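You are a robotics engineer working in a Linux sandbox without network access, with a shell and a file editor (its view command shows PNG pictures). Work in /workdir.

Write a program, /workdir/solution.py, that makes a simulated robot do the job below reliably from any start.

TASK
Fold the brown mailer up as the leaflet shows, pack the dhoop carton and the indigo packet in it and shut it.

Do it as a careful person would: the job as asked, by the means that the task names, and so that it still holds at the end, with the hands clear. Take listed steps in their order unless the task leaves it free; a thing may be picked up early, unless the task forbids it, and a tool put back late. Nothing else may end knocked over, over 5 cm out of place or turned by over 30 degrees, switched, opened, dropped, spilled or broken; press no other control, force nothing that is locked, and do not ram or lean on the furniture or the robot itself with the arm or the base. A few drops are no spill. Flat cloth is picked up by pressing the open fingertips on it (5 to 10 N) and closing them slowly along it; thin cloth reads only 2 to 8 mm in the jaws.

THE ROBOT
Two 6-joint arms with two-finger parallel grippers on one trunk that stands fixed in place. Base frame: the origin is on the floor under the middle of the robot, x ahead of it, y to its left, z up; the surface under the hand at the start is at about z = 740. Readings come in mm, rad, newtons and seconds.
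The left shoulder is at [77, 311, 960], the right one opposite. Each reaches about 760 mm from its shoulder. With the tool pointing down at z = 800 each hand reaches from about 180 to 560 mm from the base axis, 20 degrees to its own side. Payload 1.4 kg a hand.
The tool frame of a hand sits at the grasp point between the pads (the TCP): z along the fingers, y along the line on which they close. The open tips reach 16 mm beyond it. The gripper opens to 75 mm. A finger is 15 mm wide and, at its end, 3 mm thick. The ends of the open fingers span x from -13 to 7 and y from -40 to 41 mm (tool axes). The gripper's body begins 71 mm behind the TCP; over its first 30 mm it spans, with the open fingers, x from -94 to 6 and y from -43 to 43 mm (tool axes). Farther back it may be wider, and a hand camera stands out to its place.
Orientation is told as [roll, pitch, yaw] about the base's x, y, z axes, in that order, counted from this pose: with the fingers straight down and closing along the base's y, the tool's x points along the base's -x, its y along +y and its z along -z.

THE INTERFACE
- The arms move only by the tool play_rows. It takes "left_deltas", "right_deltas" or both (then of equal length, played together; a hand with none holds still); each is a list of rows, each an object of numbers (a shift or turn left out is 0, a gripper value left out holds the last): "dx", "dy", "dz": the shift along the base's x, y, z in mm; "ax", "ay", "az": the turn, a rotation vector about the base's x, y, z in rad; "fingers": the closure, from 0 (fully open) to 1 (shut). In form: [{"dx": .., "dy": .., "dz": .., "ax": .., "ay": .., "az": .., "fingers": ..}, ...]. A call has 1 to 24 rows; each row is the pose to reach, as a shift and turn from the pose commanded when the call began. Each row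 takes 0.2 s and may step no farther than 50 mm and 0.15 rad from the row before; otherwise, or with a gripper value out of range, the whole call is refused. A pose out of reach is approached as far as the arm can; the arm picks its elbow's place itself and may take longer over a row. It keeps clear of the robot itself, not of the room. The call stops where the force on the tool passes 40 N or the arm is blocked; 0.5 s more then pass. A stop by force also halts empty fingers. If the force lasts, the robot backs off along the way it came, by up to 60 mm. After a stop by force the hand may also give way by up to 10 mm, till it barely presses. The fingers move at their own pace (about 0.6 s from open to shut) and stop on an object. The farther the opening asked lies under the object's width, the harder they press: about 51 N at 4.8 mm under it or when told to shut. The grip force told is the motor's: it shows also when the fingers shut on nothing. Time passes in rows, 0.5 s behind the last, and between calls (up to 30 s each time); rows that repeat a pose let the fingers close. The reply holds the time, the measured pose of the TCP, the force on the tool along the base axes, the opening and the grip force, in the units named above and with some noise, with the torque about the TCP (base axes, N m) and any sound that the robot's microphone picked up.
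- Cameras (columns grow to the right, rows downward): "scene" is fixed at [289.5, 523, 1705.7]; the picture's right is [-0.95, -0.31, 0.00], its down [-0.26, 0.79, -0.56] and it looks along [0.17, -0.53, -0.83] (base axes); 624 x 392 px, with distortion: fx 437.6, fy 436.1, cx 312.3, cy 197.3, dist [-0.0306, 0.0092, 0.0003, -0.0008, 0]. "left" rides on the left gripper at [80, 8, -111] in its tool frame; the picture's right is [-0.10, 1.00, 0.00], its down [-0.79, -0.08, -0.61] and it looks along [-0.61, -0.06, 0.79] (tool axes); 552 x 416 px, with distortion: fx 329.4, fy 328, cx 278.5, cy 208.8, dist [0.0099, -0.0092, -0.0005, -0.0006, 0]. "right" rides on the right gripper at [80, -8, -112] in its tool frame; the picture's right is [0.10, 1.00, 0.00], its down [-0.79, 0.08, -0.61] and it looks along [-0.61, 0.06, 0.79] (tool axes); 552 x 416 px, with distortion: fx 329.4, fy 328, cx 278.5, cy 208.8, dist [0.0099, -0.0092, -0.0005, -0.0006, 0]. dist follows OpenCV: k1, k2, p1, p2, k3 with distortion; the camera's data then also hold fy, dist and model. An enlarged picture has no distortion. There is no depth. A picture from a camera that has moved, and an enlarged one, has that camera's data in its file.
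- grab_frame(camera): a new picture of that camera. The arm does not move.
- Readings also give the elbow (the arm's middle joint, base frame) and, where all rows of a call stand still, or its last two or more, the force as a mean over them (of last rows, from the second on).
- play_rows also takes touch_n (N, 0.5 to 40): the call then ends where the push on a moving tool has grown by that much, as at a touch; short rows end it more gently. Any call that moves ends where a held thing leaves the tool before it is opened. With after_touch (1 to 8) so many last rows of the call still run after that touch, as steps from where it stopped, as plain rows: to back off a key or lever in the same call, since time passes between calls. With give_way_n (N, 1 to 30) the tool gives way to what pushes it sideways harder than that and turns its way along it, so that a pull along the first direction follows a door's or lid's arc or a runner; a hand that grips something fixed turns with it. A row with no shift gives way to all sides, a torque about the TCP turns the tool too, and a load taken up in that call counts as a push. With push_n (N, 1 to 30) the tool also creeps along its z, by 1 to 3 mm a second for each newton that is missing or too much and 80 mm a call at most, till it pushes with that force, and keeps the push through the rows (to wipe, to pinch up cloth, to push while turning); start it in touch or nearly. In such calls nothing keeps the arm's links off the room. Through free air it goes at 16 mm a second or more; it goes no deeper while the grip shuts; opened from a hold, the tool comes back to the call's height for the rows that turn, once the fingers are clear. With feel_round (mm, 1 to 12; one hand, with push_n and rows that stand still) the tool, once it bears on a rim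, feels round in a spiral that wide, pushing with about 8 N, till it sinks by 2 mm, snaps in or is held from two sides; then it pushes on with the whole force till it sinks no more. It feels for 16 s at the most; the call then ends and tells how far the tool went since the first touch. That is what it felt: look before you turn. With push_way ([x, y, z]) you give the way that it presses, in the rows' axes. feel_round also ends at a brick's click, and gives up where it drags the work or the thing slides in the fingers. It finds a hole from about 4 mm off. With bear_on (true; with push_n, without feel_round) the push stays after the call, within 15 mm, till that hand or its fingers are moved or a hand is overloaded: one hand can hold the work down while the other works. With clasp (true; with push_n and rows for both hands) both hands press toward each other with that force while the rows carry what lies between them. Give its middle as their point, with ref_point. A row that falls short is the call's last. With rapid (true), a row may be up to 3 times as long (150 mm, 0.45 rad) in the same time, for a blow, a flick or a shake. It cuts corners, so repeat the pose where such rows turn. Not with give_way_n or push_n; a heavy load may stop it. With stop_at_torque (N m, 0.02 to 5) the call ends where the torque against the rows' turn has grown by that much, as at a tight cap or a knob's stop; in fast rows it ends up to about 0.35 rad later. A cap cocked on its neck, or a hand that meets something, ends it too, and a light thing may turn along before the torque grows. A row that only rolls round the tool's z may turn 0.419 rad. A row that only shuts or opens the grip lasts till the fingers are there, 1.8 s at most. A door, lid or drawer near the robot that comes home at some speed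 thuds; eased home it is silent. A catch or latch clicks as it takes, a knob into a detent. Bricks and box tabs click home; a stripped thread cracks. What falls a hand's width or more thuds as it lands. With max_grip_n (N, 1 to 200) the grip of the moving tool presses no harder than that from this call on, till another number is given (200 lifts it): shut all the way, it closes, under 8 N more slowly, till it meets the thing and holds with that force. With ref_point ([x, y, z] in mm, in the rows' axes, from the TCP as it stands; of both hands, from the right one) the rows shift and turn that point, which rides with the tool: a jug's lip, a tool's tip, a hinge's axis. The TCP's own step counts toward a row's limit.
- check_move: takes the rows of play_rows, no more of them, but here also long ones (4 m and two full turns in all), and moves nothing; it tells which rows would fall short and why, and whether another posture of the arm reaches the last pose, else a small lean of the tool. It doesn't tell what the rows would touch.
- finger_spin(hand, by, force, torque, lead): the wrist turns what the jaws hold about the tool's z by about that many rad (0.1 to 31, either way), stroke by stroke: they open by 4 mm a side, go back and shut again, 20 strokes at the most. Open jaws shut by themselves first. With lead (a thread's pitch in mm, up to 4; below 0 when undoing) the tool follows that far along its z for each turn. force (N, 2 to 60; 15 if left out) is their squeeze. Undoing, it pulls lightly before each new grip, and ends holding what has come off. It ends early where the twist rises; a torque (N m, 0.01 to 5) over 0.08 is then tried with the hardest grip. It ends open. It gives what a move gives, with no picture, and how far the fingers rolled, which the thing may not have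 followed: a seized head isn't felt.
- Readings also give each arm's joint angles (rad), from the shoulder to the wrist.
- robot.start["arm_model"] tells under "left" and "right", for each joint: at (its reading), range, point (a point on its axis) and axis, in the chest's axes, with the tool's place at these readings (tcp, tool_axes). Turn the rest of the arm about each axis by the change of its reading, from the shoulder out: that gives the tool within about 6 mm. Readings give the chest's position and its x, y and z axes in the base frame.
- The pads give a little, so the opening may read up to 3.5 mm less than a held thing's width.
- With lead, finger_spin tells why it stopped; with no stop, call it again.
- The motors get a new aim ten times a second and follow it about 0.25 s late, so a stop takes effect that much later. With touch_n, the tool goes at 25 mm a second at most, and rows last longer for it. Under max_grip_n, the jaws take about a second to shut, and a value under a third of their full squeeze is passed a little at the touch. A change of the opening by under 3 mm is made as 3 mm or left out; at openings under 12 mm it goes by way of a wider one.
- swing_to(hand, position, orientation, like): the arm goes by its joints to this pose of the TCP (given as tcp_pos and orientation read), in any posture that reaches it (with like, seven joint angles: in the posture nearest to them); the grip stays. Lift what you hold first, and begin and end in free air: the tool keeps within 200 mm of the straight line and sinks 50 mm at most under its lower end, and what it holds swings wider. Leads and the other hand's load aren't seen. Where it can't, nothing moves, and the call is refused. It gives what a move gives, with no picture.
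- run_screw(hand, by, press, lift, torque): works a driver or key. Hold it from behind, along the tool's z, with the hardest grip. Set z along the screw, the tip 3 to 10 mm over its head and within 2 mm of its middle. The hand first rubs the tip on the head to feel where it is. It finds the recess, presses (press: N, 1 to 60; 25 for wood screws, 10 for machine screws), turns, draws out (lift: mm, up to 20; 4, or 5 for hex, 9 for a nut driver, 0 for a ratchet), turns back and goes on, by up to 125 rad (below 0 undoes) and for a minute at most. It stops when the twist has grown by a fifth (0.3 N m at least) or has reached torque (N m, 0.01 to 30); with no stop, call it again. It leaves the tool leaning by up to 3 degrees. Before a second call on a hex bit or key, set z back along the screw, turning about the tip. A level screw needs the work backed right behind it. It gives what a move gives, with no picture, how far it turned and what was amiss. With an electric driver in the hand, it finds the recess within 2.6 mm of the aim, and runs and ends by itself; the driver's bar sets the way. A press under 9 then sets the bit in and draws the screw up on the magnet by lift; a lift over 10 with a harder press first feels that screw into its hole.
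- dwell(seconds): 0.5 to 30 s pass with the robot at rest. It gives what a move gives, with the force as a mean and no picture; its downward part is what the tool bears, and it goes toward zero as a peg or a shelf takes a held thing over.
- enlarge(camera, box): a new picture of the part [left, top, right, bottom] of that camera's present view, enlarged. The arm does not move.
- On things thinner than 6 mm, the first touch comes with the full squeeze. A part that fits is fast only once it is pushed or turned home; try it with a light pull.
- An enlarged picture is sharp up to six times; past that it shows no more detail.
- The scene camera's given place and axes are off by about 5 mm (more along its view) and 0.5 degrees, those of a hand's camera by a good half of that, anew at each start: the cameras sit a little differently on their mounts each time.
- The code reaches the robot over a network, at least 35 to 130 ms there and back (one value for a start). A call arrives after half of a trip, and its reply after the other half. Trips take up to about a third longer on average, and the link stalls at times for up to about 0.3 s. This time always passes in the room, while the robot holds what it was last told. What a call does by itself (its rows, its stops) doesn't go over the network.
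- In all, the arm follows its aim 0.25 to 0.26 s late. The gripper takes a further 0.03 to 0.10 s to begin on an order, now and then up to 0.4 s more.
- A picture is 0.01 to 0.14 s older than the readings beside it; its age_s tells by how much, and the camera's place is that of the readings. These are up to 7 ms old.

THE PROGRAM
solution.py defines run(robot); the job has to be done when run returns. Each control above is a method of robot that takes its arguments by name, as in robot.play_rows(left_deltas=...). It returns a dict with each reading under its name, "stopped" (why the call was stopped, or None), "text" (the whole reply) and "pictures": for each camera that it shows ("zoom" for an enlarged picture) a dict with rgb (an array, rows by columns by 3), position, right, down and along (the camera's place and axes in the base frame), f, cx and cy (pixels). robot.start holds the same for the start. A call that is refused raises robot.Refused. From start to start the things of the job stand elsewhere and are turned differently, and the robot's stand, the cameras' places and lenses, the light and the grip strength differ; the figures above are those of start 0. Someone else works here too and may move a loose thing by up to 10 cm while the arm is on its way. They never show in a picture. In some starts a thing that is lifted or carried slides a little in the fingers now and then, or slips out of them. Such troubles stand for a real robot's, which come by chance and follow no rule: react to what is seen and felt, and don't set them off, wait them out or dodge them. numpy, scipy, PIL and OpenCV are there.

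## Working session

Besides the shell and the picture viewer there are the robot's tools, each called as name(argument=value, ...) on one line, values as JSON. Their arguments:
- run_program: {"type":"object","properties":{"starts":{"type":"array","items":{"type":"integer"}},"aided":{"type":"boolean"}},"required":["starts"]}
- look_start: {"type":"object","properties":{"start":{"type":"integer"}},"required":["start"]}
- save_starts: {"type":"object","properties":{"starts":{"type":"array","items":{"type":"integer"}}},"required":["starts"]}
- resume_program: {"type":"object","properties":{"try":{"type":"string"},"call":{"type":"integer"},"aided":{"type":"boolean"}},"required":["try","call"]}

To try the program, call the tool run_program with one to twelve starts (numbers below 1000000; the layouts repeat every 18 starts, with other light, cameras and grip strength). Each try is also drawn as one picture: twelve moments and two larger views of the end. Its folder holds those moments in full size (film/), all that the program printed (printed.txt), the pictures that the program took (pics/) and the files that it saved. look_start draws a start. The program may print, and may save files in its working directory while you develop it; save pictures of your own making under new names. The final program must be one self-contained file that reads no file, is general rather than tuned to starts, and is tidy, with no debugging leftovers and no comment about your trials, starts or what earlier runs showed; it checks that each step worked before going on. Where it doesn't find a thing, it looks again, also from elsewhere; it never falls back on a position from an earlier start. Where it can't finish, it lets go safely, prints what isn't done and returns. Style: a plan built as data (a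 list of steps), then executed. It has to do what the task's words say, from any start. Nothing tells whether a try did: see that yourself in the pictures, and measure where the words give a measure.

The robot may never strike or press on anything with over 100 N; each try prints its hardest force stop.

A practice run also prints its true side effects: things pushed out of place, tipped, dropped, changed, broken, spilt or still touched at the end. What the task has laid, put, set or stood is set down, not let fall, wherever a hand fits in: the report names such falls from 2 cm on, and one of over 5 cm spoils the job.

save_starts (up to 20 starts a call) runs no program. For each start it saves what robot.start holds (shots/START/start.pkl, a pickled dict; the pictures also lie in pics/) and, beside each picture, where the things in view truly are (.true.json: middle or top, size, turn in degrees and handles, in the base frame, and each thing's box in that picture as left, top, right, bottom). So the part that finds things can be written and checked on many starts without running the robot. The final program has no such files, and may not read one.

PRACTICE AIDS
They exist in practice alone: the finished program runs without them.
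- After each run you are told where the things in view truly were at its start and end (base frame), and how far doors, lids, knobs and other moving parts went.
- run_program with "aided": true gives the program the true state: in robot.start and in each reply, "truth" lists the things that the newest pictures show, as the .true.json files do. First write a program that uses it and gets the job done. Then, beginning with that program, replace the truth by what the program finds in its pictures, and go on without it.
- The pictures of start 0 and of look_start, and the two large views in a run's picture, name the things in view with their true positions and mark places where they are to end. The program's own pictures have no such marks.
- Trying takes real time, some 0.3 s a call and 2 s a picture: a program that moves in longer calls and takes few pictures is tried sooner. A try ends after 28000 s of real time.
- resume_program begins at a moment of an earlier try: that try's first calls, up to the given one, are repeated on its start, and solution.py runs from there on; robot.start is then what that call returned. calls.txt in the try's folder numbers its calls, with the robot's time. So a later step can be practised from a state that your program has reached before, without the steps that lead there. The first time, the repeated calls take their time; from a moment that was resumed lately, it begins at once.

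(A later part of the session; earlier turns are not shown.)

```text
truly, parts that move: brown mailer left wall top turns from 90 (shut) to 0 (open) degrees: 0 at the start, -1.7 to 97 on the way, 88.7 at the end; brown mailer left inner wall turns from 90 (shut) to 0 (open) degrees: 0 at the start, 0 to 109 on the way, 90.7 at the end; brown mailer left outer wall turns from 90 (shut) to 0 (open) degrees: -0 at the start, -5.8 to 90.5 on the way, 89.6 at the end; brown mailer left back ear turns from 90 (shut) to 0 (open) degrees: 0 at the start, -15.5 to 145.4 on the way, 89.5 at the end; brown mailer left front ear turns from 90 (shut) to 0 (open) degrees: -0 at the start, -6.2 to 144.7 on the way, 89.5 at the end; brown mailer left lid wing turns from 90 (shut) to 0 (open) degrees: 0 at the start, -2.8 to 154.2 on the way, 97.7 at the end; brown mailer back wall turns from 90 (shut) to 0 (open) degrees: -0 at the start, -0 to 143.4 on the way, 91.2 at the end; brown mailer front wall turns from 90 (shut) to 0 (open) degrees: 0 at the start, -1.2 to 139.1 on the way, 89.2 at the end

start 243: the program ran to its end; ended at 935 s after 543 calls; force stops 0; side effects: none; picture: runs/147_start243/film.png
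truly, at the start (base frame, mm): brown mailer middle [350.0, 30.0, 741.0], turned -109.0 degrees; dhoop carton middle [233.0, 365.0, 749.0], turned 153.0 degrees; brown mailer inside top [354.0, 29.0, 743.0], turned -109.0 degrees; indigo packet middle [222.0, -254.0, 751.0], turned 40.0 degrees; brown mailer right front ear middle [229.0, -50.0, 741.0], turned to -0.0 degrees (shut 90.0, open 0.0); brown mailer right outer wall middle [308.0, -89.0, 741.0], turned to -0.0 degrees (shut 90.0, open 0.0); brown mailer right wall top middle [297.0, -123.0, 741.0], turned to 0.0 degrees (shut 90.0, open 0.0); brown mailer right inner wall middle [285.0, -156.0, 741.0], turned to 0.0 degrees (shut 90.0, open 0.0); brown mailer left front ear middle [305.0, 168.0, 741.0], turned to -0.0 degrees (shut 90.0, open 0.0); brown mailer front wall middle [266.0, 59.0, 741.0], turned to 0.0 degrees (shut 90.0, open 0.0); brown mailer right back ear middle [395.0, -107.0, 741.0], turned to 0.0 degrees (shut 90.0, open 0.0); brown mailer left outer wall middle [391.0, 149.0, 741.0], turned to -0.0 degrees (shut 90.0, open 0.0); brown mailer left wall top middle [403.0, 183.0, 741.0], turned to 0.0 degrees (shut 90.0, open 0.0); brown mailer left inner wall middle [415.0, 216.0, 741.0], turned to 0.0 degrees (shut 90.0, open 0.0); brown mailer back wall middle [434.0, 1.0, 741.0], turned to -0.0 degrees (shut 90.0, open 0.0); brown mailer left back ear middle [470.0, 110.0, 741.0], turned to 0.0 degrees (shut 90.0, open 0.0)
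truly, at the end (base frame, mm): brown mailer middle [399.0, 1.0, 741.0], turned -85.0 degrees; dhoop carton middle [271.0, 387.0, 749.0], turned -178.0 degrees; brown mailer inside top [403.0, 2.0, 743.0], turned -85.0 degrees; indigo packet middle [364.0, -359.0, 751.0], turned 40.0 degrees; brown mailer right wall top middle [408.0, -89.0, 807.0], turned to 88.9 degrees (shut 90.0, open 0.0); brown mailer right outer wall middle [408.0, -92.0, 774.0], turned to 89.6 degrees (shut 90.0, open 0.0); brown mailer right inner wall middle [407.0, -85.0, 775.0], turned to 90.5 degrees (shut 90.0, open 0.0); brown mailer front wall middle [343.0, -4.0, 774.0], turned to 89.2 degrees (shut 90.0, open 0.0); brown mailer right back ear middle [439.0, -85.0, 773.0], turned to 89.5 degrees (shut 90.0, open 0.0); brown mailer right lid wing middle [501.0, -96.0, 849.0], turned to -0.4 degrees (shut 90.0, open 0.0); brown mailer left lid wing middle [482.0, 115.0, 849.0], turned to -1.3 degrees (shut 90.0, open 0.0); brown mailer lid middle [491.0, 10.0, 849.0], turned to -38.3 degrees (shut 90.0, open 0.0); brown mailer left wall top middle [391.0, 91.0, 807.0], turned to 87.5 degrees (shut 90.0, open 0.0); brown mailer back wall middle [456.0, 7.0, 774.0], turned to 89.1 degrees (shut 90.0, open 0.0); brown mailer left outer wall middle [391.0, 94.0, 774.0], turned to 89.6 degrees (shut 90.0, open 0.0); brown mailer left inner wall middle [391.0, 87.0, 775.0], turned to 91.8 degrees (shut 90.0, open 0.0)
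truly, parts that move: brown mailer right front ear turns from 90 (shut) to 0 (open) degrees: -0 at the start, -5.6 to 145.5 on the way, 89.5 at the end; brown mailer right outer wall turns from 90 (shut) to 0 (open) degrees: -0 at the start, -4.6 to 90.4 on the way, 89.6 at the end; brown mailer right wall top turns from 90 (shut) to 0 (open) degrees: 0 at the start, -0.4 to 91.7 on the way, 88.9 at the end; brown mailer right inner wall turns from 90 (shut) to 0 (open) degrees: 0 at the start, 0 to 111.1 on the way, 90.5 at the end; brown mailer left front ear turns from 90 (shut) to 0 (open) degrees: -0 at the start, -5.6 to 144.9 on the way, 89.5 at the end; brown mailer front wall turns from 90 (shut) to 0 (open) degrees: 0 at the start, -1.2 to 138.7 on the way, 89.2 at the end; brown mailer right back ear turns from 90 (shut) to 0 (open) degrees: 0 at the start, -12.9 to 144.5 on the way, 89.5 at the end; brown mailer left outer wall turns from 90 (shut) to 0 (open) degrees: -0 at the start, -4.6 to 90.4 on the way, 89.6 at the end
pack the dhoop carton: the left hand holds 0.0 mm
pack the dhoop carton: the dhoop carton is not to be seen
pack the dhoop carton: the dhoop carton is not to be seen
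pack the dhoop carton: the dhoop carton is not to be seen
Not done: pack the dhoop carton; pack the indigo packet; fold the tuck flap; fold the wings; shut the lid

start 244: the program ran to its end; ended at 819 s after 411 calls; force stops 0; side effects: none; picture: runs/147_start244/film.png
truly, at the start (base frame, mm): brown mailer middle [333.0, -95.0, 741.0], turned -120.0 degrees; dhoop carton middle [526.0, 168.0, 749.0], turned -130.0 degrees; brown mailer inside top [337.0, -97.0, 743.0], turned -120.0 degrees; indigo packet middle [453.0, -432.0, 751.0], turned 76.0 degrees; brown mailer right back ear middle [352.0, -239.0, 741.0], turned to 0.0 degrees (shut 90.0, open 0.0); brown mailer right wall top middle [252.0, -236.0, 741.0], turned to 0.0 degrees (shut 90.0, open 0.0); brown mailer right inner wall middle [235.0, -266.0, 741.0], turned to 0.0 degrees (shut 90.0, open 0.0); brown mailer right lid wing middle [433.0, -276.0, 741.0], turned to 0.0 degrees (shut 90.0, open 0.0); brown mailer right outer wall middle [270.0, -205.0, 741.0], turned to -0.0 degrees (shut 90.0, open 0.0); brown mailer back wall middle [411.0, -140.0, 741.0], turned to -0.0 degrees (shut 90.0, open 0.0); brown mailer lid middle [486.0, -184.0, 741.0], turned to -0.0 degrees (shut 90.0, open 0.0); brown mailer right front ear middle [200.0, -151.0, 741.0], turned to -0.0 degrees (shut 90.0, open 0.0); brown mailer tuck flap middle [559.0, -226.0, 741.0], turned to -0.0 degrees (shut 90.0, open 0.0); brown mailer front wall middle [257.0, -51.0, 741.0], turned to 0.0 degrees (shut 90.0, open 0.0); brown mailer left back ear middle [467.0, -40.0, 741.0], turned to 0.0 degrees (shut 90.0, open 0.0); brown mailer left lid wing middle [539.0, -92.0, 741.0], turned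 to 0.0 degrees (shut 90.0, open 0.0)
truly, at the end (base frame, mm): brown mailer middle [452.0, 1.0, 741.0], turned -91.0 degrees; brown mailer right wall top middle [450.0, -89.0, 807.0], turned to 89.3 degrees (shut 90.0, open 0.0); brown mailer left wall top middle [454.0, 91.0, 807.0], turned to 86.9 degrees (shut 90.0, open 0.0); brown mailer right lid wing middle [452.0, -80.0, 780.0], turned to 93.6 degrees (shut 90.0, open 0.0); brown mailer left lid wing middle [455.0, 80.0, 780.0], turned to 97.4 degrees (shut 90.0, open 0.0); brown mailer right inner wall middle [451.0, -86.0, 775.0], turned to 90.0 degrees (shut 90.0, open 0.0); brown mailer right front ear middle [419.0, -89.0, 773.0], turned to 89.5 degrees (shut 90.0, open 0.0); brown mailer right outer wall middle [450.0, -93.0, 774.0], turned to 89.6 degrees (shut 90.0, open 0.0); brown mailer lid middle [453.0, 1.0, 804.0], turned to 91.3 degrees (shut 90.0, open 0.0); brown mailer left inner wall middle [454.0, 87.0, 775.0], turned to 92.5 degrees (shut 90.0, open 0.0); brown mailer left front ear middle [423.0, 91.0, 773.0], turned to 89.5 degrees (shut 90.0, open 0.0); brown mailer left outer wall middle [454.0, 94.0, 774.0], turned to 89.6 degrees (shut 90.0, open 0.0); brown mailer front wall middle [395.0, 2.0, 774.0], turned to 89.2 degrees (shut 90.0, open 0.0); brown mailer tuck flap middle [398.0, 2.0, 773.0], turned to 88.4 degrees (shut 90.0, open 0.0); brown mailer back wall middle [508.0, 0.0, 774.0], turned to 91.2 degrees (shut 90.0, open 0.0); mailer leaflet middle [772.0, -6.0, 873.0], turned -90.0 degrees
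truly, parts that move: brown mailer right back ear turns from 90 (shut) to 0 (open) degrees: 0 at the start, -12.4 to 144.1 on the way, 89.5 at the end; brown mailer right wall top turns from 90 (shut) to 0 (open) degrees: 0 at the start, 0 to 98.1 on the way, 89.3 at the end; brown mailer right inner wall turns from 90 (shut) to 0 (open) degrees: 0 at the start, 0 to 110.1 on the way, 90 at the end; brown mailer right lid wing turns from 90 (shut) to 0 (open) degrees: 0 at the start, -1.5 to 145.7 on the way, 93.6 at the end; brown mailer right outer wall turns from 90 (shut) to 0 (open) degrees: -0 at the start, -5 to 90.4 on the way, 89.6 at the end; brown mailer back wall turns from 90 (shut) to 0 (open) degrees: -0 at the start, -0 to 143.3 on the way, 91.2 at the end; brown mailer lid turns from 90 (shut) to 0 (open) degrees: -0 at the start, -73 to 91.3 on the way, 91.3 at the end; brown mailer right front ear turns from 90 (shut) to 0 (open) degrees: -0 at the start, -6.7 to 145.5 on the way, 89.5 at the end

start 245: the program ran to its end; ended at 864 s after 443 calls; force stops 0; side effects: none; picture: runs/147_start245/film.png
truly, at the start (base frame, mm): brown mailer middle [275.0, -99.0, 741.0], turned -75.0 degrees; dhoop carton middle [391.0, 204.0, 749.0], turned -109.0 degrees; brown mailer inside top [278.0, -98.0, 743.0], turned -75.0 degrees; indigo packet middle [533.0, -332.0, 751.0], turned 0.0 degrees; brown mailer left outer wall middle [241.0, 22.0, 741.0], turned to -0.0 degrees (shut 90.0, open 0.0); brown mailer left wall top middle [232.0, 57.0, 741.0], turned to 0.0 degrees (shut 90.0, open 0.0); brown mailer left back ear middle [329.0, 35.0, 741.0], turned to 0.0 degrees (shut 90.0, open 0.0); brown mailer left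 inner wall middle [222.0, 91.0, 741.0], turned to 0.0 degrees (shut 90.0, open 0.0); brown mailer left front ear middle [160.0, -11.0, 741.0], turned to -0.0 degrees (shut 90.0, open 0.0); brown mailer back wall middle [361.0, -75.0, 741.0], turned to -0.0 degrees (shut 90.0, open 0.0); brown mailer left lid wing middle [417.0, 50.0, 741.0], turned to 0.0 degrees (shut 90.0, open 0.0); brown mailer front wall middle [189.0, -123.0, 741.0], turned to 0.0 degrees (shut 90.0, open 0.0); brown mailer lid middle [445.0, -52.0, 741.0], turned to -0.0 degrees (shut 90.0, open 0.0); brown mailer right back ear middle [389.0, -187.0, 741.0], turned to 0.0 degrees (shut 90.0, open 0.0); brown mailer right outer wall middle [308.0, -221.0, 741.0], turned to -0.0 degrees (shut 90.0, open 0.0); brown mailer tuck flap middle [525.0, -30.0, 741.0], turned to -0.0 degrees (shut 90.0, open 0.0)
truly, at the end (base frame, mm): brown mailer middle [457.0, 2.0, 741.0], turned -89.0 degrees; brown mailer right wall top middle [458.0, -89.0, 807.0], turned to 89.2 degrees (shut 90.0, open 0.0); brown mailer left wall top middle [455.0, 92.0, 807.0], turned to 86.3 degrees (shut 90.0, open 0.0); brown mailer right lid wing middle [459.0, -79.0, 780.0], turned to 93.1 degrees (shut 90.0, open 0.0); brown mailer lid middle [457.0, 2.0, 804.0], turned to 91.3 degrees (shut 90.0, open 0.0); brown mailer left lid wing middle [456.0, 81.0, 780.0], turned to 96.4 degrees (shut 90.0, open 0.0); brown mailer right front ear middle [426.0, -89.0, 773.0], turned to 89.5 degrees (shut 90.0, open 0.0); brown mailer right inner wall middle [458.0, -85.0, 775.0], turned to 90.1 degrees (shut 90.0, open 0.0); brown mailer right outer wall middle [458.0, -92.0, 774.0], turned to 89.6 degrees (shut 90.0, open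 0.0); brown mailer left inner wall middle [455.0, 88.0, 775.0], turned to 93.0 degrees (shut 90.0, open 0.0); brown mailer left outer wall middle [455.0, 95.0, 774.0], turned to 89.6 degrees (shut 90.0, open 0.0); brown mailer left front ear middle [423.0, 91.0, 773.0], turned to 89.5 degrees (shut 90.0, open 0.0); brown mailer front wall middle [400.0, 1.0, 774.0], turned to 89.2 degrees (shut 90.0, open 0.0); brown mailer tuck flap middle [403.0, 1.0, 773.0], turned to 88.4 degrees (shut 90.0, open 0.0); brown mailer back wall middle [512.0, 2.0, 774.0], turned to 91.2 degrees (shut 90.0, open 0.0); mailer leaflet middle [714.0, -17.0, 873.0], turned -82.0 degrees
truly, parts that move: brown mailer left outer wall turns from 90 (shut) to 0 (open) degrees: -0 at the start, -5.3 to 90.5 on the way, 89.6 at the end; brown mailer left wall top turns from 90 (shut) to 0 (open) degrees: 0 at the start, 0 to 90.1 on the way, 86.3 at the end; brown mailer left back ear turns from 90 (shut) to 0 (open) degrees: 0 at the start, -20.4 to 144.8 on the way, 89.5 at the end; brown mailer left inner wall turns from 90 (shut) to 0 (open) degrees: 0 at the start, 0 to 109.4 on the way, 93 at the end; brown mailer left front ear turns from 90 (shut) to 0 (open) degrees: -0 at the start, -5.8 to 144.7 on the way, 89.5 at the end; brown mailer back wall turns from 90 (shut) to 0 (open) degrees: -0 at the start, -0 to 145.2 on the way, 91.2 at the end; brown mailer left lid wing turns from 90 (shut) to 0 (open) degrees: 0 at the start, -4.2 to 152.1 on the way, 96.4 at the end; brown mailer front wall turns from 90 (shut) to 0 (open) degrees: 0 at the start, -1.4 to 138.8 on the way, 89.2 at the end
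pack the dhoop carton: the left hand holds 18.6 mm

start 246: the program ran to its end; ended at 925 s after 452 calls; force stops 0; side effects: none; picture: runs/147_start246/film.png
truly, at the start (base frame, mm): brown mailer middle [395.0, 157.0, 741.0], turned -59.0 degrees; dhoop carton middle [453.0, 440.0, 749.0], turned -148.0 degrees; brown mailer inside top [398.0, 159.0, 743.0], turned -59.0 degrees; indigo packet middle [617.0, -163.0, 751.0], turned -72.0 degrees; brown mailer left inner wall middle [293.0, 326.0, 741.0], turned to 0.0 degrees (shut 90.0, open 0.0); brown mailer left wall top middle [311.0, 296.0, 741.0], turned to 0.0 degrees (shut 90.0, open 0.0); yellow t-shirt middle [444.0, -760.0, 742.0], its own corners (two of the hem, then the upper outer ends) [[239.0, -911.0, 742.0], [240.0, -610.0, 743.0], [546.0, -530.0, 743.0], [546.0, -991.0, 743.0]], the middle of its top edge [625.0, -760.0, 742.0], 100% lying open; brown mailer left outer wall middle [330.0, 265.0, 741.0], turned to -0.0 degrees (shut 90.0, open 0.0); brown mailer left back ear middle [410.0, 301.0, 741.0], turned to 0.0 degrees (shut 90.0, open 0.0); brown mailer left front ear middle [260.0, 211.0, 741.0], turned to -0.0 degrees (shut 90.0, open 0.0); brown mailer left lid wing middle [491.0, 339.0, 741.0], turned to 0.0 degrees (shut 90.0, open 0.0)
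truly, at the end (base frame, mm): brown mailer middle [436.0, -5.0, 741.0], turned -92.0 degrees; brown mailer right wall top middle [434.0, -95.0, 807.0], turned to 89.1 degrees (shut 90.0, open 0.0); brown mailer left wall top middle [439.0, 85.0, 807.0], turned to 87.7 degrees (shut 90.0, open 0.0); brown mailer right lid wing middle [435.0, -85.0, 780.0], turned to 94.1 degrees (shut 90.0, open 0.0); brown mailer left lid wing middle [439.0, 74.0, 780.0], turned to 97.8 degrees (shut 90.0, open 0.0); brown mailer lid middle [436.0, -5.0, 804.0], turned to 91.3 degrees (shut 90.0, open 0.0); brown mailer left front ear middle [407.0, 86.0, 773.0], turned to 89.5 degrees (shut 90.0, open 0.0); brown mailer right inner wall middle [434.0, -91.0, 775.0], turned to 90.2 degrees (shut 90.0, open 0.0); brown mailer right front ear middle [402.0, -94.0, 773.0], turned to 89.5 degrees (shut 90.0, open 0.0); brown mailer right outer wall middle [434.0, -98.0, 774.0], turned to 89.6 degrees (shut 90.0, open 0.0); brown mailer left inner wall middle [438.0, 82.0, 775.0], turned to 91.7 degrees (shut 90.0, open 0.0); brown mailer left outer wall middle [439.0, 89.0, 774.0], turned to 89.6 degrees (shut 90.0, open 0.0); brown mailer front wall middle [379.0, -3.0, 774.0], turned to 89.2 degrees (shut 90.0, open 0.0); brown mailer tuck flap middle [382.0, -3.0, 773.0], turned to 88.3 degrees (shut 90.0, open 0.0); brown mailer back wall middle [492.0, -6.0, 774.0], turned to 91.1 degrees (shut 90.0, open 0.0); mailer leaflet middle [785.0, 109.0, 873.0], turned -91.0 degrees
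truly, parts that move: brown mailer left inner wall turns from 90 (shut) to 0 (open) degrees: 0 at the start, 0 to 106.7 on the way, 91.7 at the end; brown mailer left wall top turns from 90 (shut) to 0 (open) degrees: 0 at the start, -1.1 to 95.6 on the way, 87.7 at the end; brown mailer left outer wall turns from 90 (shut) to 0 (open) degrees: -0 at the start, -7.3 to 90.5 on the way, 89.6 at the end; brown mailer left back ear turns from 90 (shut) to 0 (open) degrees: 0 at the start, -11.6 to 144.6 on the way, 89.5 at the end; brown mailer left front ear turns from 90 (shut) to 0 (open) degrees: -0 at the start, -6.7 to 145.2 on the way, 89.5 at the end; brown mailer left lid wing turns from 90 (shut) to 0 (open) degrees: 0 at the start, -3.5 to 150.7 on the way, 97.8 at the end; brown mailer front wall turns from 90 (shut) to 0 (open) degrees: 0 at the start, -1.3 to 139.5 on the way, 89.2 at the end; brown mailer right front ear turns from 90 (shut) to 0 (open) degrees: -0 at the start, -6.7 to 145 on the way, 89.5 at the end
see that the indigo packet is out of the way: the right hand holds 0.0 mm

start 247: the program ran to its end; ended at 800 s after 407 calls; force stops 0; side effects: none; picture: runs/147_start247/film.png
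truly, at the start (base frame, mm): brown mailer middle [398.0, 63.0, 741.0], turned -79.0 degrees; dhoop carton middle [610.0, 297.0, 749.0], turned -57.0 degrees; brown mailer inside top [402.0, 63.0, 743.0], turned -79.0 degrees; indigo packet middle [539.0, -246.0, 751.0], turned -125.0 degrees; brown mailer left inner wall middle [360.0, 256.0, 741.0], turned to 0.0 degrees (shut 90.0, open 0.0); brown mailer left wall top middle [367.0, 221.0, 741.0], turned to 0.0 degrees (shut 90.0, open 0.0); brown mailer left outer wall middle [374.0, 186.0, 741.0], turned to -0.0 degrees (shut 90.0, open 0.0); brown mailer left front ear middle [290.0, 158.0, 741.0], turned to -0.0 degrees (shut 90.0, open 0.0); brown mailer left back ear middle [462.0, 193.0, 741.0], turned to 0.0 degrees (shut 90.0, open 0.0); brown mailer right inner wall middle [437.0, -131.0, 741.0], turned to 0.0 degrees (shut 90.0, open 0.0)
truly, at the end (base frame, mm): brown mailer middle [433.0, -6.0, 741.0], turned -91.0 degrees; brown mailer left wall top middle [434.0, 84.0, 807.0], turned to 89.0 degrees (shut 90.0, open 0.0); brown mailer right wall top middle [432.0, -96.0, 807.0], turned to 89.1 degrees (shut 90.0, open 0.0); brown mailer left lid wing middle [435.0, 73.0, 780.0], turned to 96.6 degrees (shut 90.0, open 0.0); brown mailer right lid wing middle [434.0, -86.0, 780.0], turned to 94.2 degrees (shut 90.0, open 0.0); brown mailer left front ear middle [402.0, 84.0, 773.0], turned to 89.5 degrees (shut 90.0, open 0.0); brown mailer left inner wall middle [434.0, 80.0, 775.0], turned to 90.4 degrees (shut 90.0, open 0.0); brown mailer lid middle [433.0, -6.0, 804.0], turned to 91.3 degrees (shut 90.0, open 0.0); brown mailer left outer wall middle [434.0, 88.0, 774.0], turned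 to 89.6 degrees (shut 90.0, open 0.0); brown mailer right front ear middle [401.0, -96.0, 773.0], turned to 89.5 degrees (shut 90.0, open 0.0); brown mailer right inner wall middle [432.0, -92.0, 775.0], turned to 90.3 degrees (shut 90.0, open 0.0); brown mailer right outer wall middle [432.0, -100.0, 774.0], turned to 89.6 degrees (shut 90.0, open 0.0); brown mailer front wall middle [376.0, -5.0, 774.0], turned to 89.2 degrees (shut 90.0, open 0.0); brown mailer tuck flap middle [379.0, -5.0, 773.0], turned to 88.3 degrees (shut 90.0, open 0.0); brown mailer back wall middle [489.0, -6.0, 774.0], turned to 91.1 degrees (shut 90.0, open 0.0); mailer leaflet middle [820.0, 130.0, 873.0], turned -85.0 degrees
truly, parts that move: brown mailer left inner wall turns from 90 (shut) to 0 (open) degrees: 0 at the start, 0 to 103.6 on the way, 90.4 at the end; brown mailer left wall top turns from 90 (shut) to 0 (open) degrees: 0 at the start, -0.6 to 97.4 on the way, 89 at the end; brown mailer left outer wall turns from 90 (shut) to 0 (open) degrees: -0 at the start, -5 to 90.5 on the way, 89.6 at the end; brown mailer left front ear turns from 90 (shut) to 0 (open) degrees: -0 at the start, -6.3 to 144.8 on the way, 89.5 at the end; brown mailer left back ear turns from 90 (shut) to 0 (open) degrees: 0 at the start, -13.6 to 144.8 on the way, 89.5 at the end; brown mailer right inner wall turns from 90 (shut) to 0 (open) degrees: 0 at the start, 0 to 105.9 on the way, 90.3 at the end; brown mailer front wall turns from 90 (shut) to 0 (open) degrees: 0 at the start, -1.2 to 139.1 on the way, 89.2 at the end; brown mailer back wall turns from 90 (shut) to 0 (open) degrees: -0 at the start, -0 to 142.6 on the way, 91.1 at the end

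start 248: the program ran to its end; ended at 814 s after 426 calls; force stops 0; side effects: none; picture: runs/147_start248/film.png
truly, at the start (base frame, mm): brown mailer middle [315.0, 0.0, 741.0], turned -69.0 degrees; dhoop carton middle [534.0, 259.0, 749.0], turned -6.0 degrees; brown mailer inside top [319.0, 1.0, 743.0], turned -69.0 degrees; indigo packet middle [491.0, -297.0, 751.0], turned -77.0 degrees; brown mailer right outer wall middle [360.0, -118.0, 741.0], turned to -0.0 degrees (shut 90.0, open 0.0); brown mailer right front ear middle [275.0, -139.0, 741.0], turned to -0.0 degrees (shut 90.0, open 0.0); brown mailer right wall top middle [373.0, -151.0, 741.0], turned to 0.0 degrees (shut 90.0, open 0.0); brown mailer right inner wall middle [386.0, -184.0, 741.0], turned to 0.0 degrees (shut 90.0, open 0.0); brown mailer front wall middle [232.0, -32.0, 741.0], turned to 0.0 degrees (shut 90.0, open 0.0); brown mailer right back ear middle [438.0, -76.0, 741.0], turned to 0.0 degrees (shut 90.0, open 0.0); brown mailer back wall middle [399.0, 32.0, 741.0], turned to -0.0 degrees (shut 90.0, open 0.0); brown mailer right lid wing middle [518.0, -36.0, 741.0], turned to 0.0 degrees (shut 90.0, open 0.0); brown mailer left front ear middle [192.0, 76.0, 741.0], turned to -0.0 degrees (shut 90.0, open 0.0); brown mailer left outer wall middle [270.0, 118.0, 741.0], turned to -0.0 degrees (shut 90.0, open 0.0); brown mailer lid middle [480.0, 63.0, 741.0], turned to -0.0 degrees (shut 90.0, open 0.0); brown mailer left back ear middle [356.0, 139.0, 741.0], turned to 0.0 degrees (shut 90.0, open 0.0)
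truly, at the end (base frame, mm): brown mailer middle [454.0, -21.0, 741.0], turned -78.0 degrees; brown mailer left wall top middle [435.0, 67.0, 807.0], turned to 87.0 degrees (shut 90.0, open 0.0); brown mailer right wall top middle [473.0, -109.0, 807.0], turned to 89.2 degrees (shut 90.0, open 0.0); brown mailer left lid wing middle [439.0, 57.0, 780.0], turned to 96.7 degrees (shut 90.0, open 0.0); brown mailer lid middle [455.0, -21.0, 804.0], turned to 91.3 degrees (shut 90.0, open 0.0); brown mailer right lid wing middle [472.0, -100.0, 780.0], turned to 93.9 degrees (shut 90.0, open 0.0); brown mailer left inner wall middle [436.0, 63.0, 775.0], turned to 92.3 degrees (shut 90.0, open 0.0); brown mailer left outer wall middle [435.0, 70.0, 774.0], turned to 89.6 degrees (shut 90.0, open 0.0); brown mailer right front ear middle [442.0, -116.0, 773.0], turned to 89.5 degrees (shut 90.0, open 0.0); brown mailer right inner wall middle [472.0, -106.0, 775.0], turned to 90.1 degrees (shut 90.0, open 0.0); brown mailer right outer wall middle [474.0, -113.0, 774.0], turned to 89.6 degrees (shut 90.0, open 0.0); brown mailer front wall middle [399.0, -33.0, 774.0], turned to 89.2 degrees (shut 90.0, open 0.0); brown mailer tuck flap middle [402.0, -32.0, 773.0], turned to 88.3 degrees (shut 90.0, open 0.0); brown mailer back wall middle [509.0, -9.0, 774.0], turned to 91.1 degrees (shut 90.0, open 0.0); mailer leaflet middle [769.0, -29.0, 873.0], turned -89.0 degrees
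truly, parts that move: brown mailer right outer wall turns from 90 (shut) to 0 (open) degrees: -0 at the start, -4.1 to 90.5 on the way, 89.6 at the end; brown mailer right front ear turns from 90 (shut) to 0 (open) degrees: -0 at the start, -6.2 to 145.2 on the way, 89.5 at the end; brown mailer right wall top turns from 90 (shut) to 0 (open) degrees: 0 at the start, -0.1 to 96.8 on the way, 89.2 at the end; brown mailer right inner wall turns from 90 (shut) to 0 (open) degrees: 0 at the start, 0 to 106.5 on the way, 90.1 at the end; brown mailer front wall turns from 90 (shut) to 0 (open) degrees: 0 at the start, -1.4 to 139.1 on the way, 89.2 at the end; brown mailer right back ear turns from 90 (shut) to 0 (open) degrees: 0 at the start, -12.3 to 144.6 on the way, 89.5 at the end; brown mailer back wall turns from 90 (shut) to 0 (open) degrees: -0 at the start, -0 to 143.3 on the way, 91.1 at the end; brown mailer right lid wing turns from 90 (shut) to 0 (open) degrees: 0 at the start, -1.4 to 149 on the way, 93.9 at the end
pack the dhoop carton: the left hand holds 0.0 mm

start 249: the program ran to its end; ended at 830 s after 433 calls; force stops 0; side effects: none; picture: runs/147_start249/film.png
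truly, at the start (base frame, mm): brown mailer middle [327.0, 25.0, 741.0], turned -65.0 degrees; dhoop carton middle [308.0, 367.0, 749.0], turned 95.0 degrees; brown mailer inside top [331.0, 27.0, 743.0], turned -65.0 degrees; indigo packet middle [534.0, -221.0, 751.0], turned -108.0 degrees; brown mailer left back ear middle [359.0, 166.0, 741.0], turned to 0.0 degrees (shut 90.0, open 0.0); brown mailer right front ear middle [295.0, -116.0, 741.0], turned to -0.0 degrees (shut 90.0, open 0.0); brown mailer right outer wall middle [380.0, -89.0, 741.0], turned to -0.0 degrees (shut 90.0, open 0.0); brown mailer front wall middle [247.0, -11.0, 741.0], turned to 0.0 degrees (shut 90.0, open 0.0); brown mailer left outer wall middle [275.0, 140.0, 741.0], turned to -0.0 degrees (shut 90.0, open 0.0); brown mailer right wall top middle [395.0, -122.0, 741.0], turned to 0.0 degrees (shut 90.0, open 0.0); brown mailer left lid wing middle [444.0, 195.0, 741.0], turned to 0.0 degrees (shut 90.0, open 0.0); brown mailer left wall top middle [260.0, 173.0, 741.0], turned to 0.0 degrees (shut 90.0, open 0.0); brown mailer left inner wall middle [245.0, 205.0, 741.0], turned to 0.0 degrees (shut 90.0, open 0.0); brown mailer right inner wall middle [409.0, -154.0, 741.0], turned to 0.0 degrees (shut 90.0, open 0.0); brown mailer back wall middle [408.0, 62.0, 741.0], turned to -0.0 degrees (shut 90.0, open 0.0); brown mailer right back ear middle [455.0, -43.0, 741.0], turned to 0.0 degrees (shut 90.0, open 0.0)
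truly, at the end (base frame, mm): brown mailer middle [449.0, -8.0, 741.0], turned -89.0 degrees; brown mailer right wall top middle [450.0, -99.0, 807.0], turned to 89.0 degrees (shut 90.0, open 0.0); brown mailer left wall top middle [448.0, 82.0, 807.0], turned to 88.1 degrees (shut 90.0, open 0.0); brown mailer right lid wing middle [451.0, -89.0, 780.0], turned to 93.7 degrees (shut 90.0, open 0.0); brown mailer left lid wing middle [449.0, 71.0, 780.0], turned to 96.8 degrees (shut 90.0, open 0.0); brown mailer right front ear middle [418.0, -99.0, 773.0], turned to 89.5 degrees (shut 90.0, open 0.0); brown mailer lid middle [449.0, -8.0, 804.0], turned to 91.3 degrees (shut 90.0, open 0.0); brown mailer right inner wall middle [450.0, -95.0, 775.0], turned to 90.4 degrees (shut 90.0, open 0.0); brown mailer right outer wall middle [450.0, -102.0, 774.0], turned to 89.6 degrees (shut 90.0, open 0.0); brown mailer left inner wall middle [448.0, 78.0, 775.0], turned to 91.3 degrees (shut 90.0, open 0.0); brown mailer left outer wall middle [448.0, 85.0, 774.0], turned to 89.6 degrees (shut 90.0, open 0.0); brown mailer left front ear middle [416.0, 81.0, 773.0], turned to 89.5 degrees (shut 90.0, open 0.0); brown mailer front wall middle [392.0, -9.0, 774.0], turned to 89.2 degrees (shut 90.0, open 0.0); brown mailer tuck flap middle [395.0, -9.0, 773.0], turned to 88.4 degrees (shut 90.0, open 0.0); brown mailer back wall middle [505.0, -8.0, 774.0], turned to 91.2 degrees (shut 90.0, open 0.0); mailer leaflet middle [784.0, 35.0, 873.0], turned -89.0 degrees
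truly, parts that move: brown mailer left back ear turns from 90 (shut) to 0 (open) degrees: 0 at the start, -15 to 145.3 on the way, 89.5 at the end; brown mailer right front ear turns from 90 (shut) to 0 (open) degrees: -0 at the start, -6.7 to 145.4 on the way, 89.5 at the end; brown mailer right outer wall turns from 90 (shut) to 0 (open) degrees: -0 at the start, -5.2 to 90.5 on the way, 89.6 at the end; brown mailer front wall turns from 90 (shut) to 0 (open) degrees: 0 at the start, -1 to 139.4 on the way, 89.2 at the end; brown mailer left outer wall turns from 90 (shut) to 0 (open) degrees: -0 at the start, -5.2 to 90.5 on the way, 89.6 at the end; brown mailer right wall top turns from 90 (shut) to 0 (open) degrees: 0 at the start, 0 to 90.2 on the way, 89 at the end; brown mailer left lid wing turns from 90 (shut) to 0 (open) degrees: 0 at the start, -3.8 to 147.9 on the way, 96.8 at the end; brown mailer left wall top turns from 90 (shut) to 0 (open) degrees: 0 at the start, -0.5 to 94.7 on the way, 88.1 at the end
pack the indigo packet: the right hand holds 0.0 mm

start 250: the program ran to its end; ended at 811 s after 419 calls; force stops 0; side effects: none; picture: runs/147_start250/film.png
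truly, at the start (base frame, mm): brown mailer middle [361.0, -9.0, 741.0], turned -59.0 degrees; dhoop carton middle [348.0, 294.0, 749.0], turned -9.0 degrees; brown mailer inside top [364.0, -7.0, 743.0], turned -59.0 degrees; indigo packet middle [407.0, -253.0, 751.0], turned -74.0 degrees; brown mailer left outer wall middle [296.0, 99.0, 741.0], turned to -0.0 degrees (shut 90.0, open 0.0); brown mailer right front ear middle [345.0, -153.0, 741.0], turned to -0.0 degrees (shut 90.0, open 0.0); brown mailer left wall top middle [277.0, 130.0, 741.0], turned to 0.0 degrees (shut 90.0, open 0.0); brown mailer left back ear middle [377.0, 135.0, 741.0], turned to 0.0 degrees (shut 90.0, open 0.0); brown mailer left inner wall middle [259.0, 160.0, 741.0], turned to 0.0 degrees (shut 90.0, open 0.0); brown mailer right outer wall middle [426.0, -117.0, 741.0], turned to -0.0 degrees (shut 90.0, open 0.0); brown mailer right wall top middle [445.0, -148.0, 741.0], turned to 0.0 degrees (shut 90.0, open 0.0); brown mailer left front ear middle [227.0, 44.0, 741.0], turned to -0.0 degrees (shut 90.0, open 0.0); brown mailer right inner wall middle [463.0, -178.0, 741.0], turned to 0.0 degrees (shut 90.0, open 0.0); brown mailer front wall middle [285.0, -55.0, 741.0], turned to 0.0 degrees (shut 90.0, open 0.0); brown mailer back wall middle [437.0, 37.0, 741.0], turned to -0.0 degrees (shut 90.0, open 0.0); brown mailer left lid wing middle [458.0, 173.0, 741.0], turned to 0.0 degrees (shut 90.0, open 0.0)
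truly, at the end (base frame, mm): brown mailer middle [443.0, 5.0, 741.0], turned -90.0 degrees; brown mailer left wall top middle [443.0, 95.0, 807.0], turned to 88.1 degrees (shut 90.0, open 0.0); brown mailer right wall top middle [443.0, -85.0, 807.0], turned to 89.0 degrees (shut 90.0, open 0.0); brown mailer left lid wing middle [444.0, 84.0, 780.0], turned to 97.5 degrees (shut 90.0, open 0.0); brown mailer right lid wing middle [444.0, -75.0, 780.0], turned to 93.6 degrees (shut 90.0, open 0.0); brown mailer lid middle [443.0, 5.0, 804.0], turned to 91.3 degrees (shut 90.0, open 0.0); brown mailer left front ear middle [411.0, 95.0, 773.0], turned to 89.5 degrees (shut 90.0, open 0.0); brown mailer right front ear middle [411.0, -85.0, 773.0], turned to 89.5 degrees (shut 90.0, open 0.0); brown mailer left inner wall middle [443.0, 91.0, 775.0], turned to 91.3 degrees (shut 90.0, open 0.0); brown mailer left outer wall middle [443.0, 99.0, 774.0], turned to 89.6 degrees (shut 90.0, open 0.0); brown mailer right inner wall middle [443.0, -81.0, 775.0], turned to 90.3 degrees (shut 90.0, open 0.0); brown mailer right outer wall middle [443.0, -88.0, 774.0], turned to 89.6 degrees (shut 90.0, open 0.0); brown mailer front wall middle [386.0, 5.0, 774.0], turned to 89.2 degrees (shut 90.0, open 0.0); brown mailer tuck flap middle [389.0, 5.0, 773.0], turned to 88.3 degrees (shut 90.0, open 0.0); brown mailer back wall middle [499.0, 5.0, 774.0], turned to 91.1 degrees (shut 90.0, open 0.0); mailer leaflet middle [747.0, 16.0, 873.0], turned -91.0 degrees
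truly, parts that move: brown mailer left outer wall turns from 90 (shut) to 0 (open) degrees: -0 at the start, -4.6 to 90.4 on the way, 89.6 at the end; brown mailer right front ear turns from 90 (shut) to 0 (open) degrees: -0 at the start, -6 to 145.3 on the way, 89.5 at the end; brown mailer left wall top turns from 90 (shut) to 0 (open) degrees: 0 at the start, 0 to 90.1 on the way, 88.1 at the end; brown mailer left back ear turns from 90 (shut) to 0 (open) degrees: 0 at the start, -17.1 to 145 on the way, 89.5 at the end; brown mailer left inner wall turns from 90 (shut) to 0 (open) degrees: 0 at the start, 0 to 104 on the way, 91.3 at the end; brown mailer right outer wall turns from 90 (shut) to 0 (open) degrees: -0 at the start, -4.6 to 90.4 on the way, 89.6 at the end; brown mailer right wall top turns from 90 (shut) to 0 (open) degrees: 0 at the start, 0 to 90.4 on the way, 89 at the end; brown mailer left front ear turns from 90 (shut) to 0 (open) degrees: -0 at the start, -6 to 144.4 on the way, 89.5 at the end
see that the dhoop carton is out of the way: the fingers did not get down beside the dhoop carton

start 251: the program ran to its end; ended at 1156 s after 605 calls; force stops 0; side effects: none; picture: runs/147_start251/film.png
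truly, at the start (base frame, mm): brown mailer middle [380.0, 66.0, 741.0], turned -121.0 degrees; dhoop carton middle [471.0, 373.0, 749.0], turned -153.0 degrees; brown mailer inside top [384.0, 64.0, 743.0], turned -121.0 degrees; indigo packet middle [461.0, -221.0, 751.0], turned 45.0 degrees; brown mailer left front ear middle [365.0, 210.0, 741.0], turned to -0.0 degrees (shut 90.0, open 0.0); brown mailer front wall middle [305.0, 112.0, 741.0], turned to 0.0 degrees (shut 90.0, open 0.0); brown mailer left outer wall middle [446.0, 174.0, 741.0], turned to -0.0 degrees (shut 90.0, open 0.0); brown mailer left wall top middle [465.0, 204.0, 741.0], turned to 0.0 degrees (shut 90.0, open 0.0); brown mailer left inner wall middle [483.0, 234.0, 741.0], turned to 0.0 degrees (shut 90.0, open 0.0); brown mailer left back ear middle [515.0, 119.0, 741.0], turned to 0.0 degrees (shut 90.0, open 0.0); brown mailer right front ear middle [246.0, 14.0, 741.0], turned to -0.0 degrees (shut 90.0, open 0.0); yellow t-shirt middle [494.0, -760.0, 742.0], its own corners (two of the hem, then the upper outer ends) [[289.0, -911.0, 742.0], [290.0, -610.0, 743.0], [596.0, -530.0, 743.0], [596.0, -991.0, 743.0]], the middle of its top edge [675.0, -760.0, 742.0], 100% lying open; brown mailer back wall middle [456.0, 20.0, 741.0], turned to -0.0 degrees (shut 90.0, open 0.0); brown mailer right outer wall middle [315.0, -41.0, 741.0], turned to -0.0 degrees (shut 90.0, open 0.0); brown mailer right wall top middle [296.0, -72.0, 741.0], turned to 0.0 degrees (shut 90.0, open 0.0); brown mailer left lid wing middle [586.0, 64.0, 741.0], turned to 0.0 degrees (shut 90.0, open 0.0)
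truly, at the end (base frame, mm): brown mailer middle [415.0, 10.0, 741.0], turned -80.0 degrees; brown mailer left wall top middle [400.0, 99.0, 807.0], turned to 87.8 degrees (shut 90.0, open 0.0); brown mailer right wall top middle [430.0, -79.0, 807.0], turned to 88.5 degrees (shut 90.0, open 0.0); brown mailer left lid wing middle [400.0, 85.0, 790.0], turned to 103.0 degrees (shut 90.0, open 0.0); brown mailer right lid wing middle [427.0, -68.0, 790.0], turned to 97.8 degrees (shut 90.0, open 0.0); brown mailer lid middle [416.0, 10.0, 813.0], turned to 82.3 degrees (shut 90.0, open 0.0); brown mailer left inner wall middle [400.0, 95.0, 775.0], turned to 91.6 degrees (shut 90.0, open 0.0); brown mailer left outer wall middle [399.0, 102.0, 774.0], turned to 89.6 degrees (shut 90.0, open 0.0); brown mailer right front ear middle [399.0, -84.0, 773.0], turned to 89.5 degrees (shut 90.0, open 0.0); brown mailer right inner wall middle [430.0, -75.0, 775.0], turned to 90.8 degrees (shut 90.0, open 0.0); brown mailer right outer wall middle [431.0, -82.0, 774.0], turned to 89.6 degrees (shut 90.0, open 0.0); brown mailer tuck flap middle [362.0, 1.0, 791.0], turned to 96.4 degrees (shut 90.0, open 0.0); brown mailer front wall middle [359.0, 0.0, 774.0], turned to 89.4 degrees (shut 90.0, open 0.0); brown mailer back wall middle [470.0, 20.0, 774.0], turned to 90.7 degrees (shut 90.0, open 0.0); mailer leaflet middle [820.0, 31.0, 873.0], turned -95.0 degrees
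truly, parts that move: brown mailer left front ear turns from 90 (shut) to 0 (open) degrees: -0 at the start, -6.6 to 144.7 on the way, 89.5 at the end; brown mailer front wall turns from 90 (shut) to 0 (open) degrees: 0 at the start, -1.4 to 139.3 on the way, 89.4 at the end; brown mailer left outer wall turns from 90 (shut) to 0 (open) degrees: -0 at the start, -4.9 to 90.4 on the way, 89.6 at the end; brown mailer left wall top turns from 90 (shut) to 0 (open) degrees: 0 at the start, 0 to 91.2 on the way, 87.8 at the end; brown mailer left inner wall turns from 90 (shut) to 0 (open) degrees: 0 at the start, 0 to 109.4 on the way, 91.6 at the end; brown mailer left back ear turns from 90 (shut) to 0 (open) degrees: 0 at the start, -11.8 to 144.8 on the way, 89.5 at the end; brown mailer right front ear turns from 90 (shut) to 0 (open) degrees: -0 at the start, -6.6 to 145.9 on the way, 89.5 at the end; brown mailer back wall turns from 90 (shut) to 0 (open) degrees: -0 at the start, -0.1 to 141.8 on the way, 90.7 at the end
find the blank: the views of the blank do not agree
find the blank: the views of the blank do not agree
find the blank: the views of the blank do not agree
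shut the lid: the tuck flap did not go in
shut the lid: the left hand holds 3.2 mm
shut the lid: it did not work
shut the lid: it did not work
Not done: shut the lid
```

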